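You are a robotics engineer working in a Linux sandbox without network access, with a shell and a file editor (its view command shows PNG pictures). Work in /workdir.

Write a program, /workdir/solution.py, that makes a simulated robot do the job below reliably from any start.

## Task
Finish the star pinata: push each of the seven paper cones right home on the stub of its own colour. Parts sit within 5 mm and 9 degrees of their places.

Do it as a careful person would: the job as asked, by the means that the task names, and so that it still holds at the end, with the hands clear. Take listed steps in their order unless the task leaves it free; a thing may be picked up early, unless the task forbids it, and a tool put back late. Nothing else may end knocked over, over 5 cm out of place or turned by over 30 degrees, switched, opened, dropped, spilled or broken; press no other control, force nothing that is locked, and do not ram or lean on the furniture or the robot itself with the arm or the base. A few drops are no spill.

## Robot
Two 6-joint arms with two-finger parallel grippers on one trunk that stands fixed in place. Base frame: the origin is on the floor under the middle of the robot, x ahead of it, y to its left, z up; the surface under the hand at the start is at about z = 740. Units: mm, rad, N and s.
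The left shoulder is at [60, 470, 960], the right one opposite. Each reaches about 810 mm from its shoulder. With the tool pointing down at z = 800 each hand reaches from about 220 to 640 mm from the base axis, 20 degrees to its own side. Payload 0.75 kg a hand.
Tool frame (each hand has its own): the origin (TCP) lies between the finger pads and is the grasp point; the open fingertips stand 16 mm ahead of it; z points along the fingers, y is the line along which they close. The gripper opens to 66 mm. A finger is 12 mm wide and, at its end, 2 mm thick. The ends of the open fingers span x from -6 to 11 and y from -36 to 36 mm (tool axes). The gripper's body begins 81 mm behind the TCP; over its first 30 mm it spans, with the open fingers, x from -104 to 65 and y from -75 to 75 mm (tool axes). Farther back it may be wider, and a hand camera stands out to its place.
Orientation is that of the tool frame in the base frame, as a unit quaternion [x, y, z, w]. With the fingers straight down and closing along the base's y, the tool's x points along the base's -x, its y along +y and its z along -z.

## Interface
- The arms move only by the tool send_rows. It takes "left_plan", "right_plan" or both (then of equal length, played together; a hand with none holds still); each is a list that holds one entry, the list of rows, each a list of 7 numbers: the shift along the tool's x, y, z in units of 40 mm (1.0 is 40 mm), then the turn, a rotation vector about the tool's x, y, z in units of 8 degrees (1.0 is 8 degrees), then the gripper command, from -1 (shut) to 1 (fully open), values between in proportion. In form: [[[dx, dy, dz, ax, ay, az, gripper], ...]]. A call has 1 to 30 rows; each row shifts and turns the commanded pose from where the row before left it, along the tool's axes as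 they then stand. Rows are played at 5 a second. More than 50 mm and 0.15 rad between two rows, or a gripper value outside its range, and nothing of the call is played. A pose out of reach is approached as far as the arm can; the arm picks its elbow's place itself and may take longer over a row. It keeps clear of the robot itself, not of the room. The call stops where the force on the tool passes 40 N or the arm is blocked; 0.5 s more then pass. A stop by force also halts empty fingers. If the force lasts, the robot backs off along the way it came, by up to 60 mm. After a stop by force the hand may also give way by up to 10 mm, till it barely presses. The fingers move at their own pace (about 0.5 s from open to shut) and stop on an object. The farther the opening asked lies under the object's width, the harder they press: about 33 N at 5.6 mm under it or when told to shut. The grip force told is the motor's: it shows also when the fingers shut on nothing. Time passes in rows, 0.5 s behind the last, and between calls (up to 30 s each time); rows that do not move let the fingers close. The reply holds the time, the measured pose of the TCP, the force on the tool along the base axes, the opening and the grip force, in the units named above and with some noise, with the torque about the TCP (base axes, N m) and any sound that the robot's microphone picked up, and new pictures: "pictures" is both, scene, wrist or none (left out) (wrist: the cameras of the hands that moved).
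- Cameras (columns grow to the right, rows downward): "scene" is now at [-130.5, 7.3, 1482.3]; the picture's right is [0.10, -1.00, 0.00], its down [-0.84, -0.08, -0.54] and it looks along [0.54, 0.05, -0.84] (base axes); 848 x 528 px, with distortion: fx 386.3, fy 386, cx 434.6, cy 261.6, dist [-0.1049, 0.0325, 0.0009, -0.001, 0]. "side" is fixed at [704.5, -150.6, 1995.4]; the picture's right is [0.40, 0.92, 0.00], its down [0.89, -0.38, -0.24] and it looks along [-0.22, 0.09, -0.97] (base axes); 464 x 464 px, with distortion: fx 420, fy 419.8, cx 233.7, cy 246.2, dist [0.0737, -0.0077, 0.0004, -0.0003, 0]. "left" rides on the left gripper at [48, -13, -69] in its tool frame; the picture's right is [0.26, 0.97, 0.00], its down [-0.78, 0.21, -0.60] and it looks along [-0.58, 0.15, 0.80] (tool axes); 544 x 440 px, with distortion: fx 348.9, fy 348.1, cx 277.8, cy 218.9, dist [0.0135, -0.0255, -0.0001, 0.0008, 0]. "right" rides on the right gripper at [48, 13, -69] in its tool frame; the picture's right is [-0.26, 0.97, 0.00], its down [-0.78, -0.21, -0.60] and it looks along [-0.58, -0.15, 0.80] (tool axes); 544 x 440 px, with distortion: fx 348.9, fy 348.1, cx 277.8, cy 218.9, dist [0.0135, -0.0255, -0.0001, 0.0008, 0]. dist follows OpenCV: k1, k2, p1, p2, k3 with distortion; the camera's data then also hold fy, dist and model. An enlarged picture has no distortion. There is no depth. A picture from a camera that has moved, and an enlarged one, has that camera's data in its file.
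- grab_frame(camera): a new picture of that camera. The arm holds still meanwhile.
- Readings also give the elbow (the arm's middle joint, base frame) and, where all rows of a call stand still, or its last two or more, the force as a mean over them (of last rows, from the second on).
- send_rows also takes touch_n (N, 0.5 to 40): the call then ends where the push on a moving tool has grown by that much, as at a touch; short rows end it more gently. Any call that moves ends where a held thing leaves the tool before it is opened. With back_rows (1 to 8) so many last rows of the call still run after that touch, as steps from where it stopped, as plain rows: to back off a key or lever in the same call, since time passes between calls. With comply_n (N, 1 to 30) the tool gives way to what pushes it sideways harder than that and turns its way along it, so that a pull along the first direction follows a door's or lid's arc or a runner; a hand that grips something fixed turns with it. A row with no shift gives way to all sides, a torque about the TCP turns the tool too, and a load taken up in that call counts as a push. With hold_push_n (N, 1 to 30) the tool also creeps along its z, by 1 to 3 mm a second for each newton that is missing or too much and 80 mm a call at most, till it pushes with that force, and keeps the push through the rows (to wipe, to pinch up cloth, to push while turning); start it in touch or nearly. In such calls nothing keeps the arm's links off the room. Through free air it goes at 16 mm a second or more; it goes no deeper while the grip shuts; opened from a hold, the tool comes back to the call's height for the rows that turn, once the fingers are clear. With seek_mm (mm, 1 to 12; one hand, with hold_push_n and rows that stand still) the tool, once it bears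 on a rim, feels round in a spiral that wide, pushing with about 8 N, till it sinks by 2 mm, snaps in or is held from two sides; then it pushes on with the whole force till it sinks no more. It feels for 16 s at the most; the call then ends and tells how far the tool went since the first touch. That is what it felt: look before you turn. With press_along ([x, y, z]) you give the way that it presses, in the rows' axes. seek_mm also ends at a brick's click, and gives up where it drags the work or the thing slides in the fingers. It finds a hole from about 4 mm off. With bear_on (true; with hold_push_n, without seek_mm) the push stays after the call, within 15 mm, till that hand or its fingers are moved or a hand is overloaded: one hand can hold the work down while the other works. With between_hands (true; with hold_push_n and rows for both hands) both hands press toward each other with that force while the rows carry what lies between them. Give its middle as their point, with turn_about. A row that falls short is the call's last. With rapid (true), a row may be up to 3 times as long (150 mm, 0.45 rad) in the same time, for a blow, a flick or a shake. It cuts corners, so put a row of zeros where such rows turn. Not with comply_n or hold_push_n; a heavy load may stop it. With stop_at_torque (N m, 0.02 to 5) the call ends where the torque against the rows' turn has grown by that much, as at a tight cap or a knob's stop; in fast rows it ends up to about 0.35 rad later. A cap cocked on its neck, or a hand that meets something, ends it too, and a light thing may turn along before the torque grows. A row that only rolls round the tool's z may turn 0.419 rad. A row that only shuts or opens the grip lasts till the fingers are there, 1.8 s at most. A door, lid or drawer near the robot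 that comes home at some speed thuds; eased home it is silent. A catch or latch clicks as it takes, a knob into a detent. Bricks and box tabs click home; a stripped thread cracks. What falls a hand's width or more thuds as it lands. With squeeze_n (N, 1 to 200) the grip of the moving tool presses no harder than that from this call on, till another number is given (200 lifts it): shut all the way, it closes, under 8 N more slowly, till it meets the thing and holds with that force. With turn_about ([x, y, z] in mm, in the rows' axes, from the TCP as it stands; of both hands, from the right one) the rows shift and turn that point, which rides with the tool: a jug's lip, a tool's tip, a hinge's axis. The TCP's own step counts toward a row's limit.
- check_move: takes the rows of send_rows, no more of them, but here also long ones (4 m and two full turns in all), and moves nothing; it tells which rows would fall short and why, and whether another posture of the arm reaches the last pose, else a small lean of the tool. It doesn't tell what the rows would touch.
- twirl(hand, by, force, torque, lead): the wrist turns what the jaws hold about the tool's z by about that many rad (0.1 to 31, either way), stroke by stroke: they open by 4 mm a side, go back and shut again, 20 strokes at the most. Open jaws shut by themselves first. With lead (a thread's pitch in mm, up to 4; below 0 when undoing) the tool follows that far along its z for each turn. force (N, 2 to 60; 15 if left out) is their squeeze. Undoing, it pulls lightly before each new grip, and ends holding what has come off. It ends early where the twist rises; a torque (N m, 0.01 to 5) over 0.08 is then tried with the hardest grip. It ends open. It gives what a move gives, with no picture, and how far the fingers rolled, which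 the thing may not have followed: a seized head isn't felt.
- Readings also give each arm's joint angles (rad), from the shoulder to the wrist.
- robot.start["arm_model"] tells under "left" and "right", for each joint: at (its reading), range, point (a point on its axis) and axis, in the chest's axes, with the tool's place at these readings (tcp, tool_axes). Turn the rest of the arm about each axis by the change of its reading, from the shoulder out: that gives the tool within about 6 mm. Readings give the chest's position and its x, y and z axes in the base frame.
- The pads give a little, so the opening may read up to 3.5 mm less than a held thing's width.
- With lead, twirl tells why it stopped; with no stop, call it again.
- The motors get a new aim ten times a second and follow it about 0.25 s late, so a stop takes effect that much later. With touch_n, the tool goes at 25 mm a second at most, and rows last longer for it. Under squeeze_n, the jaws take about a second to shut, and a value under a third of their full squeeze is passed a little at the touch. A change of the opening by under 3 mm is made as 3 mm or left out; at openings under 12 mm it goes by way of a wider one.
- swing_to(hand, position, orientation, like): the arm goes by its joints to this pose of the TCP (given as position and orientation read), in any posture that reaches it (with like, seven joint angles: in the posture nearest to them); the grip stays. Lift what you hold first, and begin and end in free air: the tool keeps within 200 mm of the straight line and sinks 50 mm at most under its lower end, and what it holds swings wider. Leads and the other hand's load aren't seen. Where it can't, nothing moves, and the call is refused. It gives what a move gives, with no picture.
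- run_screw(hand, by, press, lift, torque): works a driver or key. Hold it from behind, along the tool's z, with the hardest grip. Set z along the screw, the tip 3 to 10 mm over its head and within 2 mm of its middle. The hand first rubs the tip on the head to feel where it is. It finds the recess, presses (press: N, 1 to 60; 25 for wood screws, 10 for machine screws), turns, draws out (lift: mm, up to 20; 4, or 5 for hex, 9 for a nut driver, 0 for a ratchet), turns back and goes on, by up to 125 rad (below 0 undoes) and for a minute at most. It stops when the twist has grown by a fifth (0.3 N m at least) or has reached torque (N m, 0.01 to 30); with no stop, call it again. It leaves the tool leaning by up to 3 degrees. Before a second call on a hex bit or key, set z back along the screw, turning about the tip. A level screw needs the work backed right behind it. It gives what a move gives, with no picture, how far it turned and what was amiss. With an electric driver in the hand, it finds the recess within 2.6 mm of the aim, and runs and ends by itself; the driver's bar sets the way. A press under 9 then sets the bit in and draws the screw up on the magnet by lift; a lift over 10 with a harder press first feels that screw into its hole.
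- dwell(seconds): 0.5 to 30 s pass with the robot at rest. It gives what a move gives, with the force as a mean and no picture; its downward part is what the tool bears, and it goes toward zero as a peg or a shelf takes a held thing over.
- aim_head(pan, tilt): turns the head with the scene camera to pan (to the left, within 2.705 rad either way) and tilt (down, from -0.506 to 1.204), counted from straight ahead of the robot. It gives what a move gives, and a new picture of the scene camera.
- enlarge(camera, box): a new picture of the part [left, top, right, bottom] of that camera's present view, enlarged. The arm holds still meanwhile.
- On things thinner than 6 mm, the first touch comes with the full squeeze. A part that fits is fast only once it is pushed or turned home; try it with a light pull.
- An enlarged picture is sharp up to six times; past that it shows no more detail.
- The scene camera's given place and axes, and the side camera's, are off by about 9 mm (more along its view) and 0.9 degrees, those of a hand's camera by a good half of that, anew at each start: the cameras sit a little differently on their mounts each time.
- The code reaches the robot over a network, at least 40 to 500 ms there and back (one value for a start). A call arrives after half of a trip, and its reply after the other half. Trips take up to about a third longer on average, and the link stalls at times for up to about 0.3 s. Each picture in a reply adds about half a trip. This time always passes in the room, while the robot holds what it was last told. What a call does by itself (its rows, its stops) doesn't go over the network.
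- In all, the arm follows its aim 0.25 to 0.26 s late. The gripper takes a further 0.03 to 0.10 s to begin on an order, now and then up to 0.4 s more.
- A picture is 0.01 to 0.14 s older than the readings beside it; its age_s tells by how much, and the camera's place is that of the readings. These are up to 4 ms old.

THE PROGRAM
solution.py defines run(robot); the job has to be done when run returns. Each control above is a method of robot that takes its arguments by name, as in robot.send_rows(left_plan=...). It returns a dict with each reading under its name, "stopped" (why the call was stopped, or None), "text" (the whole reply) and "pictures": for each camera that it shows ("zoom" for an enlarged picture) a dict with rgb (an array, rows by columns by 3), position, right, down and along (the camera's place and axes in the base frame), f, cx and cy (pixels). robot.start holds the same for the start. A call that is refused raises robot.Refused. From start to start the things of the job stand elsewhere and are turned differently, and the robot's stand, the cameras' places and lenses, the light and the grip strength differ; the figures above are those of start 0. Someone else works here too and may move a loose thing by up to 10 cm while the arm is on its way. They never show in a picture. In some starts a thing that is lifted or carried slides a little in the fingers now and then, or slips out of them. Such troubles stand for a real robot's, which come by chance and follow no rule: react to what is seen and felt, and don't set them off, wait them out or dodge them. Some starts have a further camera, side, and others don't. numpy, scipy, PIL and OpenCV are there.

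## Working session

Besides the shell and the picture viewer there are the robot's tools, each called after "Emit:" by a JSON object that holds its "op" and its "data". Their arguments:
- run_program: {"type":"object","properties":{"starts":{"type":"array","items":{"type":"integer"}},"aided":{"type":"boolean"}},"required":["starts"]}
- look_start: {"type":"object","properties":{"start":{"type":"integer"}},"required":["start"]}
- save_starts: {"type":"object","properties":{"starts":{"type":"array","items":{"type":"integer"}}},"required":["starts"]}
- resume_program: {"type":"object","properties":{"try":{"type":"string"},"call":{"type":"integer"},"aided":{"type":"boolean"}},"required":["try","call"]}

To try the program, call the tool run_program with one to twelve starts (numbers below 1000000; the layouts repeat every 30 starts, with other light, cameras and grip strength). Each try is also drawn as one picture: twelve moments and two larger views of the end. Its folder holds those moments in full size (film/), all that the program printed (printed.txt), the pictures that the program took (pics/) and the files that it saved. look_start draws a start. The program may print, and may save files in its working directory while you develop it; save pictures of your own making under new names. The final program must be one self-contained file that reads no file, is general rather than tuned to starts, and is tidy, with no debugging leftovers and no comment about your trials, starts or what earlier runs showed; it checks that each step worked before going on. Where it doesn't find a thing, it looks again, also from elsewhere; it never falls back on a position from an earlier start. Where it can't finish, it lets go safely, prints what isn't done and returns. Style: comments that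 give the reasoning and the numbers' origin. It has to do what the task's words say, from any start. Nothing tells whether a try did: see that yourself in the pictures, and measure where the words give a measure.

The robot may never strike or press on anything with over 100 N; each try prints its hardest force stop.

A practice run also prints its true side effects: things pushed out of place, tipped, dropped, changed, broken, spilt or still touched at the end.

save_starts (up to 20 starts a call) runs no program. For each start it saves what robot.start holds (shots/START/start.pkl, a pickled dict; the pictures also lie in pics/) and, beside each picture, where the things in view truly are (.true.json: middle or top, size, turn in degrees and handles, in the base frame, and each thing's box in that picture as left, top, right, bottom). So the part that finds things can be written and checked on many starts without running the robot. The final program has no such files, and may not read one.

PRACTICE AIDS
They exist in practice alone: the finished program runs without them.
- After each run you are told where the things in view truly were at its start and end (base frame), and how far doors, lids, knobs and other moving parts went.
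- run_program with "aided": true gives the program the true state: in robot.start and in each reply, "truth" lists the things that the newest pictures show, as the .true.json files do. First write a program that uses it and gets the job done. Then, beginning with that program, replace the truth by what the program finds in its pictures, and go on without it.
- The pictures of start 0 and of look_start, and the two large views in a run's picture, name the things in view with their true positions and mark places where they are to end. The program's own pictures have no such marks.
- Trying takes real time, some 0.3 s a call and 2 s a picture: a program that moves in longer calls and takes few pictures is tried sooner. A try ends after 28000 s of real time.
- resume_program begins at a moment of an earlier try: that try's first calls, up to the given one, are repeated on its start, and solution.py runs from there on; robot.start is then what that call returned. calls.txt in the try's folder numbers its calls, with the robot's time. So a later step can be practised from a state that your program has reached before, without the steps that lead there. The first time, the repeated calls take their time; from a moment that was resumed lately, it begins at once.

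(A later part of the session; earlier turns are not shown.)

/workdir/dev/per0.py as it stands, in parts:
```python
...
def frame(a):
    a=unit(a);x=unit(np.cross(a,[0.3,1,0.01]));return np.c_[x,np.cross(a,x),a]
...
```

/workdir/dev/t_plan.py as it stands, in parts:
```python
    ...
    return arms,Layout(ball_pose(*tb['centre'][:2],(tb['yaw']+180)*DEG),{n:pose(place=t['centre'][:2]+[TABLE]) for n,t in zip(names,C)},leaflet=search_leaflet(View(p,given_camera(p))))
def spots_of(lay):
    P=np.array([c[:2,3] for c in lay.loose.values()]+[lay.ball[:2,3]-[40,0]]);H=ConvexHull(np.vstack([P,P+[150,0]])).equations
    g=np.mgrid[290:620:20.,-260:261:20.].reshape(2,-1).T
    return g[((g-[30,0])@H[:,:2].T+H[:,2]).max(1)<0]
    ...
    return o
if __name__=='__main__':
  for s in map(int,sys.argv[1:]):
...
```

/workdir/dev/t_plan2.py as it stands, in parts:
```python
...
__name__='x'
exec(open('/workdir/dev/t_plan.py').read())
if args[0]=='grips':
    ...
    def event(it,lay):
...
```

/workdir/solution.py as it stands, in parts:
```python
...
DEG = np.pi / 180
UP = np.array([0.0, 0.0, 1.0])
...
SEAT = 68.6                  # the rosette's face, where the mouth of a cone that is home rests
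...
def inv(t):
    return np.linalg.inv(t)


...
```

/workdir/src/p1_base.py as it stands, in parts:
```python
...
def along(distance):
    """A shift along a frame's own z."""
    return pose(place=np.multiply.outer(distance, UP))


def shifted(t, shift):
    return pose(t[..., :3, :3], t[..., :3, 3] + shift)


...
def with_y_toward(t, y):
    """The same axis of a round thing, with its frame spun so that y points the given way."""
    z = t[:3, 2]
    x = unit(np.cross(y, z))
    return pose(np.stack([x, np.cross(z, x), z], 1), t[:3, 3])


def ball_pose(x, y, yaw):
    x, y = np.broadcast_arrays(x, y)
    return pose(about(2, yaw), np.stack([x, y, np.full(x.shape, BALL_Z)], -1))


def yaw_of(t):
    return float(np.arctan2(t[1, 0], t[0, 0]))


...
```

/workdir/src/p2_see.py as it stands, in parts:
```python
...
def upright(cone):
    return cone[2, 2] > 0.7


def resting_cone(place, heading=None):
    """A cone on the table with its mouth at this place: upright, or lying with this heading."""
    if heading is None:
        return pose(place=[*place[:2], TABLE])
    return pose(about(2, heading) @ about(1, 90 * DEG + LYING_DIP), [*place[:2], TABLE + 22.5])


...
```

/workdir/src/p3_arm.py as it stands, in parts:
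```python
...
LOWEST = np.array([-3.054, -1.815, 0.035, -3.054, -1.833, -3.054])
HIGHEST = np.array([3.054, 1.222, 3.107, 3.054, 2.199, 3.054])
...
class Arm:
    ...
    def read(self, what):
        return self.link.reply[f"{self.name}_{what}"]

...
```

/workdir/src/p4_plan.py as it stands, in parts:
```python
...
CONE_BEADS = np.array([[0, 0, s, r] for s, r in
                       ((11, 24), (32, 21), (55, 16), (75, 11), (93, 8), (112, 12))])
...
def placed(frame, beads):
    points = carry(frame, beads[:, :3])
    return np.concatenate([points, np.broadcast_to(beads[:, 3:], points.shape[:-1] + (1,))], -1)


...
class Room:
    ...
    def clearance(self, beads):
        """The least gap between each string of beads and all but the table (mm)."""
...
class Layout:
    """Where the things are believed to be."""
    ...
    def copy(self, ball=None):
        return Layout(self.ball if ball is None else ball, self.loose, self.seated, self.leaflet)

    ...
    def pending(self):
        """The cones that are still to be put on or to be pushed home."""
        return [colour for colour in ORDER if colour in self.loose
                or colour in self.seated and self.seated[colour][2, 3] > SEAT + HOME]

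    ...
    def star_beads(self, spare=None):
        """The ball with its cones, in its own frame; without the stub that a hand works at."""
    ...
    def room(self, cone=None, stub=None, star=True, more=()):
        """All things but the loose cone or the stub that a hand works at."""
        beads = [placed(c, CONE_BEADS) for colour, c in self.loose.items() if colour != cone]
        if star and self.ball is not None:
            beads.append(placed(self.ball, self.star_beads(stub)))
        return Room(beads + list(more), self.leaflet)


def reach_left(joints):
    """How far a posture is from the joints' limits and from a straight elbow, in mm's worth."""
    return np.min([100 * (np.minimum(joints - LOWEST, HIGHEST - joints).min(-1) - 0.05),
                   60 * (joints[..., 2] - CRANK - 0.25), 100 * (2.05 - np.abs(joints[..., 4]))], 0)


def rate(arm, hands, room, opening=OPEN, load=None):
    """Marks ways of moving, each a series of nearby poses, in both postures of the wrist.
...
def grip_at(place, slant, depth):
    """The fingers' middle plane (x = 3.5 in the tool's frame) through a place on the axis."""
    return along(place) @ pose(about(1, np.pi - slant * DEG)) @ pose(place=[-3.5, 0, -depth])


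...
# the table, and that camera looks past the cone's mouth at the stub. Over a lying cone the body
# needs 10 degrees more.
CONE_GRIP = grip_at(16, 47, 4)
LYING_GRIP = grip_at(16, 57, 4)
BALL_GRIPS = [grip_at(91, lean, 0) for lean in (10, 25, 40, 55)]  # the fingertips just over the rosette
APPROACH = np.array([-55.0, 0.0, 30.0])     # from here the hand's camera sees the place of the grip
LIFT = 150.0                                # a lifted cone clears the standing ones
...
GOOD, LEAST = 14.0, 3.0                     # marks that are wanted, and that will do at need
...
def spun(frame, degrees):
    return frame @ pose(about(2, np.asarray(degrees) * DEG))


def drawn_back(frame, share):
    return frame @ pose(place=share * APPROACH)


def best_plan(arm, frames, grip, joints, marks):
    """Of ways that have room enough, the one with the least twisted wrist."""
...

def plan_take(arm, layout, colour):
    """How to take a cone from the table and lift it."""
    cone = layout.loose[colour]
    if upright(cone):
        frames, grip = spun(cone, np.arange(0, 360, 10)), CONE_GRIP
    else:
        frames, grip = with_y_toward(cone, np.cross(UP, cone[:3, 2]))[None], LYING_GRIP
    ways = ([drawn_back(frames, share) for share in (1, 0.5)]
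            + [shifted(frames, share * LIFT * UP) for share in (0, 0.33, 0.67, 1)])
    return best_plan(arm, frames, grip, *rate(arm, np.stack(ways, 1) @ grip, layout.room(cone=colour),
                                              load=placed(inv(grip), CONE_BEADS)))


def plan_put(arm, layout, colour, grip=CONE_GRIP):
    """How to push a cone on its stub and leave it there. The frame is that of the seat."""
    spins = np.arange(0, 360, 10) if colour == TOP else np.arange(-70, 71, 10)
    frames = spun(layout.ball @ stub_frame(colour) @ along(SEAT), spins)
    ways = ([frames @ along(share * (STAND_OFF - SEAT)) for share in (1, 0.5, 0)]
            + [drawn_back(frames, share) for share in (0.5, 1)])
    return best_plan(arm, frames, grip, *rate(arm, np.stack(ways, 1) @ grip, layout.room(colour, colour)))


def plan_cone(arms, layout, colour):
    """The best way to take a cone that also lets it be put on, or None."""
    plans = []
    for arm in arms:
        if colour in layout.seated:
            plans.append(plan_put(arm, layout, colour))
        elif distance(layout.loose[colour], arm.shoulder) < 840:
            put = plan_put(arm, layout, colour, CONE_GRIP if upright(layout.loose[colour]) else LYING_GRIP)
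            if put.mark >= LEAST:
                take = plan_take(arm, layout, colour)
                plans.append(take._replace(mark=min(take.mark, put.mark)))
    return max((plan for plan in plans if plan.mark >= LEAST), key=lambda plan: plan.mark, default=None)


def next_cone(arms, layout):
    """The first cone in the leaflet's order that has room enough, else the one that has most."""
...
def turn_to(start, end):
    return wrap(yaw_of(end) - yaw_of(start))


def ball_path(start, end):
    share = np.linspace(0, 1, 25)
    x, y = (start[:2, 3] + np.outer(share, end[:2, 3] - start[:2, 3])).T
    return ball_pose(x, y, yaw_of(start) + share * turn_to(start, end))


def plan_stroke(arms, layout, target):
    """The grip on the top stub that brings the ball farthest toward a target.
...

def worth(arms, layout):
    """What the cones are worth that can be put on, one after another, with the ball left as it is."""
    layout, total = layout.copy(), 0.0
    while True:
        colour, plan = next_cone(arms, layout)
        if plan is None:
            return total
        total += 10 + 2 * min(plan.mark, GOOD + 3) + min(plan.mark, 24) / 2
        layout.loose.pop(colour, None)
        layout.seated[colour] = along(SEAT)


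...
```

```bash
cd /workdir && python3 - <<'E'
p='src/p4_plan.py';s=open(p).read()
s=s.replace('''LYING_GRIP = grip_at(16, 57, 4)
''','''LYING_GRIPS = [grip_at(16, slant, 4) for slant in (57, 80, 100, 120, 138)]
''').replace('''# needs 10 degrees more.
''','''# needs 10 degrees more; the other slants serve only to lay it down in a better place.
''')
a=s.index('def plan_take(');b=s.index('def plan_put(')
s=s[:a]+'''def grips_for(cone):
    """The ways to hold a loose cone; with the first one it can be put on."""
    return [CONE_GRIP] if upright(cone) else LYING_GRIPS


def plan_take(arm, layout, colour, grip):
    """How to take a cone from the table and lift it; the same way serves to put it down."""
    cone = layout.loose[colour]
    if upright(cone):
        frames = spun(cone, np.arange(0, 360, 10))
    else:
        frames = with_y_toward(cone, np.cross(UP, cone[:3, 2]))[None]
    ways = ([drawn_back(frames, share) for share in (1, 0.5)]
            + [shifted(frames, share * LIFT * UP) for share in (0, 0.33, 0.67, 1)])
    return best_plan(arm, frames, grip, *rate(arm, np.stack(ways, 1) @ grip, layout.room(cone=colour),
                                              load=placed(inv(grip), CONE_BEADS)))


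def plan_any_take(arms, layout, colour):
    return max((plan_take(arm, layout, colour, grip) for arm in arms for grip in grips_for(layout.loose[colour])),
               key=lambda plan: plan.mark)


def plan_leave(arm, layout, colour, grip, standing, spots):
    """Where to put down a held cone so that it is easy to take again, or None."""
    layout, shoulder = layout.copy(), arm.shoulder[:2, 3]
    others = [cone[:2, 3] for other, cone in layout.loose.items() if other != colour]
    # 450 mm from the shoulder is the middle of the arm's range; the star's points reach out 190 mm.
    cost = (np.abs(np.linalg.norm(spots - shoulder, axis=1) - 450) / 3
            + np.maximum(330 - np.linalg.norm(spots - layout.ball[:2, 3], axis=1), 0)
            + np.maximum(150 - cdist(spots, np.reshape(others, (-1, 2))), 0).sum(1))
    plans = []
    for spot in spots[np.argsort(cost)[:120:3]]:
        toward = np.arctan2(*(shoulder - spot)[::-1])
        for heading in [None] if standing else toward + np.array([0, -35, 35, -70, 70]) * DEG:
            layout.loose[colour] = cone = resting_cone(spot, heading)
            if cdist((cone @ along(90))[None, :2, 3], spots).min() < 20:       # its tip, too, is over the table
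                plan = plan_take(arm, layout, colour, grip)
                again = plan_take(arm, layout, colour, grips_for(cone)[0])
                plans.append(plan._replace(mark=min(plan.mark, again.mark)))
                if plans[-1].mark >= GOOD + 5:
                    return plans[-1]
    return max((plan for plan in plans if plan.mark >= LEAST), key=lambda plan: plan.mark, default=None)


def plan_shift(arms, layout, spots):
    """A cone that lies awkwardly, or is in another one's way, and how to take it; or (None, None)."""
    def handy(colour, layout):
        return max(plan_take(arm, layout, colour, grips_for(layout.loose[colour])[0]).mark for arm in arms) >= GOOD

    takes = {colour: plan_any_take(arms, layout, colour) for colour in layout.loose}
    awkward = [colour for colour in layout.loose if not handy(colour, layout)]
    for colour, take in sorted(takes.items(), key=lambda item: item[0] not in awkward):
        without = layout.copy()
        cone = without.loose.pop(colour)
        wanted = colour in awkward or any(
            takes[other].mark < LEAST <= plan_any_take(arms, without, other).mark for other in awkward)
        if wanted and take.mark >= LEAST and plan_leave(take.arm, layout, colour, take.grip, upright(cone), spots):
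            return colour, take
    return None, None


'''+s[b:]
s=s.replace('''            put = plan_put(arm, layout, colour, CONE_GRIP if upright(layout.loose[colour]) else LYING_GRIP)
            if put.mark >= LEAST:
                take = plan_take(arm, layout, colour)''','''            put = plan_put(arm, layout, colour, grips_for(layout.loose[colour])[0])
            if put.mark >= LEAST:
                take = plan_take(arm, layout, colour, put.grip)''')
a=s.index('def worth(')
s=s[:a]+'''def worth(arms, layout, thorough):
    """What the cones are worth that can be put on, one after another, with the ball left as it is.

    A thorough count also gives a little for cones that can at least be taken up.
    """
    layout, total = layout.copy(), 0.0
    while True:
        colour, plan = next_cone(arms, layout)
        if plan is None:
            break
        total += 10 + 2 * min(plan.mark, GOOD + 3) + min(plan.mark, 24) / 2
        layout.loose.pop(colour, None)
        layout.seated[colour] = along(SEAT)
    if thorough:
        marks = np.array([plan_any_take(arms, layout, colour).mark for colour in layout.loose])
        total += np.minimum(marks[marks >= LEAST], GOOD + 3).sum()
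    return total


def plan_ball(arms, layout, spots, thorough):
    """A pose for the ball that is worth the move, or None.

    Cones sit loosely on their stubs, so the ball is best handled early and seldom.
    """
    here = layout.ball[:2, 3]
    feet = np.array([cone[:2, 3] for cone in layout.loose.values()]).reshape(-1, 2)
    around = layout.room(star=False)
    # Both arms reach best 370 mm ahead of the middle; the star's points reach out 190 mm.
    cost = np.linalg.norm(spots - [370, 0], axis=1) + np.maximum(190 - cdist(spots, feet), 0).sum(1)
    count, spacing = (18, 65) if thorough else (6, 45)
    places = [here]
    for spot in spots[np.argsort(cost)]:
        if len(places) < count and cdist([spot], places).min() > spacing:
            gaps = around.clearance(placed(ball_path(layout.ball, ball_pose(*spot, 0)), layout.star_beads()))
            if gaps.min() > min(GOOD + 4, gaps[0] - 1):
                places.append(spot)
    staying = worth(arms, layout, thorough)
    options = []
    for place, yaw in product(places, np.arange(0, 360, 15) * DEG):
        target = ball_pose(*place, yaw)
        effort = abs(turn_to(layout.ball, target)) + 3 * (place is not here)
        if staying and not thorough:
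            effort += 5 + 2 * len(layout.seated)
        options.append((worth(arms, layout.copy(target), thorough) - effort - staying, target))
    for gain, target in sorted(options, key=lambda option: -option[0])[:20]:
        if gain > 0 and plan_stroke(arms, layout, target):
            return target
    return None


def table_spots(layout):
    """Places known to be on the table: among the things as first seen, or a little behind them."""
    feet = np.array([cone[:2, 3] for cone in layout.loose.values()] + [layout.ball[:2, 3] + [-40, y] for y in (-40, 40)])
    borders = ConvexHull(np.vstack([feet, feet + [120, 0]])).equations
    grid = np.mgrid[290:620:20.0, -560:561:20.0].reshape(2, -1).T
    # The ball's foot is 30 mm wider all round than a cone.
    return grid[((grid - [30, 0]) @ borders[:, :2].T + borders[:, 2]).max(1) < 0]


'''
open(p,'w').write(s)
p='dev/t_plan.py';s=open(p).read()
a=s.index('def spots_of');b=s.index("if __name__")
s=s[:a]+'''spots_of=table_spots
def simulate(arms,lay,spots,event=None):
    o=f'ball {lay.ball[:2,3]}';fresh=True
    for it in range(25):
        if event:o+=event(it,lay)
        if not lay.pending():break
        c,p=next_cone(arms,lay);tg=None
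        if p is None or (fresh and (p.mark<GOOD or not lay.seated)):
            tg=plan_ball(arms,lay,spots,False)
            if tg is None and p is None:
                c,take=plan_shift(arms,lay,spots)
                if take:
                    lv=plan_leave(take.arm,lay,c,take.grip,upright(lay.loose[c]),spots);lay.loose[c]=lv.frame;o+=f' <{c} {take.mark:.0f} {lv.mark:.0f} {lv.frame[:2,3]}>';continue
                tg=plan_ball(arms,lay,spots,True);o+='*'
            if tg is not None:
                o+=f' | {tg[:2,3]} {yaw_of(tg)/DEG:.0f} (';fresh=False
                for k in range(5):
                    st=plan_stroke(arms,lay,tg)
                    if st is None:o+='X';break
                    o+=st[0].arm.name[0];lay.ball=st[1][-1]
                    if len(st[1])==25:break
                o+=')';continue
        if p is None:
            o+=' STUCK '+str({c:round(plan_any_take(arms,lay,c).mark) for c in lay.pending()});break
        o+=f" {c[:2]}{p.arm.name[0].upper()}{p.mark:.0f}";del lay.loose[c];lay.seated[c]=along(SEAT);fresh=True
    else:o+=' LOOP'
    return o
'''+s[b:]
open(p,'w').write(s)
E
export OMP_NUM_THREADS=1 OPENBLAS_NUM_THREADS=1; python3 dev/t_plan.py 17; (python3 dev/t_plan2.py move $(seq 0 29) > /tmp/a.txt 2>&1 &  python3 dev/t_plan2.py drop $(seq 0 29) > /tmp/b.txt 2>&1; wait); grep -E "STUCK|\*|X|Error|<|LOOP" /tmp/a.txt; echo; grep -E "STUCK|\*|X|Error|<|LOOP" /tmp/b.txt
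```

```text
17 ball [ 661. -105.] | [590. -40.] -135 (rr) yeL29 grR22 orR25 blR25 | [590. -40.] 120 (rr) piR25* | [590. -40.] 135 (r)* STUCK {'purple': -16, 'red': 25} 15s
5 ball [ 522. -178.] | [ 390. -100.] -45 (r) yeL25 grR23 orR25 piR25 [red [525. -11.] 0] puL21 | [ 410. -160.] 15 (r) blL19 <red 5 32 [470. 180.]> | [410. -40.] 15 (r) reL25 11s
13 ball [500. -42.] | [390.  20.] -30 (r) yeL25 grR23 orR25 piR25 puL23 blL19 [red [704.  69.] 0]* STUCK {'red': -27} 8s
17 ball [ 661. -105.] | [590. -40.] -135 (rr) yeL29 grR22 orR25 blR25 [red [546. 193.] 0] | [590. -40.] 120 (rr) piR25* STUCK {'purple': -13, 'red': 24} 12s
18 ball [475. -48.] | [430.   0.] -30 (r) yeL18 grR23 orR17 piR25 puL23 blL17 [red [668.  95.] 0]* STUCK {'red': -2} 9s
28 ball [402. -72.] | [370.   0.] -30 (l) yeL25 grR23 orR25 piR25 [red [645. -29.] 0] puL23 blL17* STUCK {'red': -8} 11s

4 ball [448. -98.] | [448. -98.] -60 (r) yeL27 grR25 piR25 orR25 [red [608.  38.] -141] puL25 | [448. -98.] 0 (r) blL19* STUCK {'red': -12} 10s
5 ball [ 522. -178.] | [ 390. -100.] -45 (r) yeL25 grR23 orR25 piR25 [red [466.  46.] 19] | [ 430. -140.] -15 (r) blL24 puL6* | [ 430. -260.] -15 (r) <red 14 5 [430. 100.]> | [ 390. -140.] -15 (r) reL25 17s
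6 ball [497. -11.] | [490. -60.] -45 (r) yeL25 piR25 [blue [316.  25.] -117] grR23 orR24 puL25 <blue 4 22 [510. 380.]> | [490. -60.] 90 (rl) blL17 reL28 6s
9 ball [ 419. -162.] | [410. -40.] -45 (r) yeL25 grR25 [red [481.  62.] 10] orR25 piR25 puL25 | [410. -40.] -15 (l) blL19* | [ 410. -200.] -15 (r) <red 22 27 [450. 220.]> | [470. -60.] -45 (r) reL22 14s
11 ball [532. -91.] | [ 470. -100.] -60 (r) [pink [ 596. -326.] 53] yeL28 grR25 orR25 puL23 | [ 510. -140.] 30 (r) blL19* | [ 510. -140.] 105 (r) <pink 37 18 [ 550. -420.]> piR18 | [470. -80.] 105 (r) reL26 14s
12 ball [ 532. -101.] | [350. -60.] -30 (r) yeL25 grR22 orR25 [blue [288. 264.] 126] piR25 puL23 <blue 6 19 [550. 180.]> blL15 reL28 7s
13 ball [500. -42.] | [390.  20.] -30 (r) yeL25 grR23 orR25 piR25 puL23 blL19 [red [659. 124.] 28]* STUCK {'red': -20} 11s
14 ball [ 477. -239.] | [ 390. -100.] -45 (r) [purple [ 343. -165.] -129] yeL25 grR25 orR25 piR25 | [510. 140.] 60 (l) blL24* STUCK {'purple': -1, 'red': 19} 12s
16 ball [ 442. -130.] | [410. -80.] -30 (r) yeL25 grR23 orR25 [purple [545. 129.] -136] piR25 blL15* STUCK {'purple': -15, 'red': 23} 11s
17 ball [ 661. -105.] | [590. -40.] -135 (rr) yeL29 grR22 orR25 blR25 [red [ 586. -151.] 30] | [450. -60.] -45 (r) piR25 puL5* | [450. 100.] -45 (l) <red 10 30 [ 510. -460.]> reR21 13s
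18 ball [475. -48.] | [430.   0.] -30 (r) yeL18 grR23 orR17 piR25 puL23 blL17 [red [642.  53.] -10]* STUCK {'red': -20} 11s
20 ball [ 538. -164.] | [410. -20.] -30 (r) yeL25 grR23 orR25 piR25 blL25 | [470. -80.] -30 (l) [purple [645.  62.] 148]* STUCK {'purple': -5, 'red': 27} 14s
21 ball [328. -30.] | [328. -30.] -15 (r) yeL18 [purple [560. 166.] -14] orR22 piR25 grR19 blL25 <purple 16 11 [510. 240.]> puL18 reL27 9s
22 ball [526. -68.] | [450. -20.] -30 (r) yeL25 grR23 piR25 orR12 | [450. -20.] -15 (l) [purple [671. 239.] 19] blL24* STUCK {'purple': -2, 'red': 26} 15s
23 ball [541. -51.] [blue [419. -68.] -124] | [541. -51.] -45 (rr) yeL25 grR25 piR19 puL14 | [541. -51.] -60 (r) orR24* | [541. -51.] 165 (rr) <blue 5 23 [ 590. -400.]> blR15 reL11 13s
25 ball [ 452. -149.] | [450.   0.] -30 (r) yeL25 grR23 piR25 [orange [ 423. -114.] 1] puL23 | [450.   0.] -15 (l) blL25 <red 7 27 [590. 300.]>* | [510. 120.] -15 (l) <orange 31 46 [ 490. -320.]> | [450.   0.] -90 (l) orR19 reL24 11s
28 ball [402. -72.] | [370.   0.] -30 (l) yeL25 grR23 orR25 piR25 [red [544.  -2.] 18] puL23 blL17* STUCK {'red': -19} 13s
```

```bash
cd /workdir && cat > /tmp/d.py <<'E'
import sys
__name__='x'
exec(open('/workdir/dev/t_plan.py').read())
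arms,lay=load(18);a=arms[0]
for xy in [(679,151),(668,95),(704,69)]:
    l=Layout(None,{'red':resting_cone(xy)},leaflet=None)
    fr=spun(l.loose['red'],np.arange(-80,21,10))
    ways=np.stack([drawn_back(fr,1),fr,shifted(fr,150*UP)],1)@CONE_GRIP
    J,m=rate(a,ways,l.room(cone='red'));print(xy,m.min(-1).max(0),reach_left(J).min(-1).max(0));k=np.argmax(reach_left(J).min(-1).max(0));print(J[:,k]/DEG,m[:,k])
E
python3 /tmp/d.py
```

```text
(679, 151) [-30. -18.  -3.   4.   8.  -2.   5.   7.   1.  -8. -31.] [-30. -18.  -3.   4.   8.  10.   9.   7.   1.  -8. -31.]
[[[ -26.   48.   81.  -36.    5.   39.]
  [ -27.   62.   59.  -12.   13.   14.]
  [ -27.   47.   58.   -5.   29.    7.]]

 [[ -26.   48.   81.  144.   -5. -141.]
  [ -27.   62.   59.  168.  -13. -166.]
  [ -27.   47.   58.  175.  -29. -173.]]] [[-2. 10. 34.]
 [-2.  7. -5.]]
(668, 95) [-30. -31. -10.  -2.   1.   2.   0.  -4. -15. -30. -30.] [-30. -31. -10.  -2.   1.   2.   0.  -4. -15. -30. -30.]
[[[ -32.   51.   75.   13.    7.  -15.]
  [ -32.   66.   50.    5.   17.   -6.]
  [ -32.   52.   48.    3.   33.   -4.]]

 [[ -32.   51.   75. -167.   -7.  165.]
  [ -32.   66.   50. -175.  -17.  174.]
  [ -32.   52.   48. -177.  -33.  176.]]] [[ 3.  2. 24.]
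 [ 3. -5. -9.]]
(704, 69) [-30. -30. -30. -30. -99. -99. -99. -30. -30. -30. -30.] [-30. -30. -30. -30. -30. -30. -30. -30. -30. -30. -30.]
[[[ -46.   82.   11.   45.   71.  -75.]
  [ -42.   84.   11.   45.   66.  -74.]
  [ -42.   71.   11.   42.   75.  -65.]]

 [[ -46.   82.   11. -135.  -71.  105.]
  [ -42.   84.   11. -135.  -66.  106.]
  [ -42.   71.   11. -138.  -75.  115.]]] [[-25. -30. -15.]
 [-25. -30. -15.]]
```

```bash
cd /workdir && python3 - <<'E'
p='src/p4_plan.py';s=open(p).read()
a=s.index('def plan_shift(');b=s.index('def plan_put(')
s=s[:a]+'''def plan_shift(arms, layout, spots):
    """A cone that lies awkwardly, or is in such a one's way, and how to take it; or (None, None)."""
    def mark(colour, without):
        rest = {other: cone for other, cone in layout.loose.items() if other != without}
        return plan_any_take(arms, Layout(loose=rest, leaflet=layout.leaflet), colour).mark

    awkward = [colour for colour, cone in layout.loose.items()
               if max(plan_take(arm, layout, colour, grips_for(cone)[0]).mark for arm in arms) < LEAST]
    in_the_way = [colour for colour in layout.loose if any(
        other != colour and min(mark(other, colour), GOOD) > mark(other, None) + 3 for other in awkward)]
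    for colour in awkward + in_the_way:
        take = plan_any_take(arms, layout, colour)
        if take.mark >= LEAST and plan_leave(take.arm, layout, colour, take.grip, upright(layout.loose[colour]), spots):
            return colour, take
    return None, None


'''+s[b:]
s=s.replace('''    return np.min([100 * (np.minimum(joints - LOWEST, HIGHEST - joints).min(-1) - 0.05),
''','''    # The shoulder's limit bounds the reach over the table, so it is used almost to the end.
    spare = np.minimum(joints - LOWEST, HIGHEST - joints) * [100, 160, 100, 100, 100, 100] - [5, 0, 5, 5, 5, 5]
    return np.min([spare.min(-1),
''')
s=s.replace("return [CONE_GRIP] if upright(cone)","return [CONE_GRIP, FAR_GRIP] if upright(cone)")
s=s.replace("LYING_GRIPS = [","FAR_GRIP = grip_at(50, 62, 4)               # reaches 30 mm farther, to fetch a cone nearer\nLYING_GRIPS = [",1)
s=s.replace('''    return max((plan_take(arm, layout, colour, grip) for arm in arms for grip in grips_for(layout.loose[colour])),
               key=lambda plan: plan.mark)''','''    return max((plan_take(arm, layout, colour, grip) for grip in grips_for(layout.loose[colour]) for arm in arms),
               key=lambda plan: min(plan.mark, GOOD))''')
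open(p,'w').write(s)
E
export OMP_NUM_THREADS=1 OPENBLAS_NUM_THREADS=1; python3 dev/t_plan.py 17; (python3 dev/t_plan2.py move $(seq 0 29) > /tmp/a.txt 2>&1 &  python3 dev/t_plan2.py drop $(seq 0 29) > /tmp/b.txt 2>&1; wait); grep -E "STUCK|\*|X|Error|<|LOOP" /tmp/a.txt; echo; grep -E "STUCK|X|Error|LOOP" /tmp/b.txt
```

```text
17 ball [ 661. -105.] | [590. -40.] -135 (rr) yeL29 grR22 orR25 blR25 | [590. -40.] 120 (rr) piR25* | [590. -40.] -30 (rr) <red 28 29 [470. 100.]> puL5 | [450. -80.] -15 (r) reL27 16s
5 ball [ 522. -178.] | [ 390. -100.] -45 (r) yeL25 grR23 orR25 piR25 [red [525. -11.] 0] puL25 | [ 410. -160.] 15 (r) blL19* | [ 410. -320.] 15 (r) reR25 15s
13 ball [500. -42.] | [410. -40.] -30 (r) yeL25 grR23 orR25 piR25 puL23 blL17 [red [704.  69.] 0]* STUCK {'red': -5} 9s
17 ball [ 661. -105.] | [590. -40.] -135 (rr) yeL29 grR22 orR25 blR25 [red [546. 193.] 0] | [590. -40.] 120 (rr) piR25 <red 24 29 [450.  80.]> | [ 450. -100.] -60 (rr) puL15 reL23 8s
28 ball [402. -72.] | [370.   0.] -30 (l) yeL25 grR23 orR25 piR25 [red [645. -29.] 0] puL23 blL17* | [370.   0.] -45 (l) <red 14 24 [ 490. -340.]> reR25 14s

4 ball [448. -98.] | [448. -98.] -60 (r) yeL27 grR25 piR25 orR25 [red [608.  38.] -141] puL25 | [448. -98.] 0 (r) blL19* STUCK {'red': -12} 10s
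13 ball [500. -42.] | [410. -40.] -30 (r) yeL25 grR23 orR25 piR25 puL23 blL17 [red [662. 116.] 28]* STUCK {'red': -24} 11s
14 ball [ 477. -239.] | [ 390. -100.] -45 (r) [purple [ 343. -165.] -129] yeL25 grR25 orR25 piR25 | [510. 140.] 60 (l) blL24* STUCK {'purple': -1, 'red': 24} 12s
16 ball [ 442. -130.] | [410. -80.] -30 (r) yeL25 grR23 orR25 [purple [545. 129.] -136] piR25 blL17* STUCK {'purple': -15, 'red': 23} 14s
18 ball [475. -48.] | [430.   0.] -30 (r) yeL18 grR23 orR17 piR25 puL23 blL17 [red [642.  53.] -10]* STUCK {'red': -24} 11s
25 ball [ 452. -149.] | [450.   0.] -30 (r) yeL25 grR23 piR25 [orange [ 423. -114.] 1] puL23 | [450.   0.] -15 (l) blL25* | [450.   0.] -30 (l)* STUCK {'orange': -2, 'red': 38} 12s
28 ball [402. -72.] | [370.   0.] -30 (l) yeL25 grR23 orR25 piR25 [red [544.  -2.] 18] puL23 blL17* STUCK {'red': -22} 13s
```

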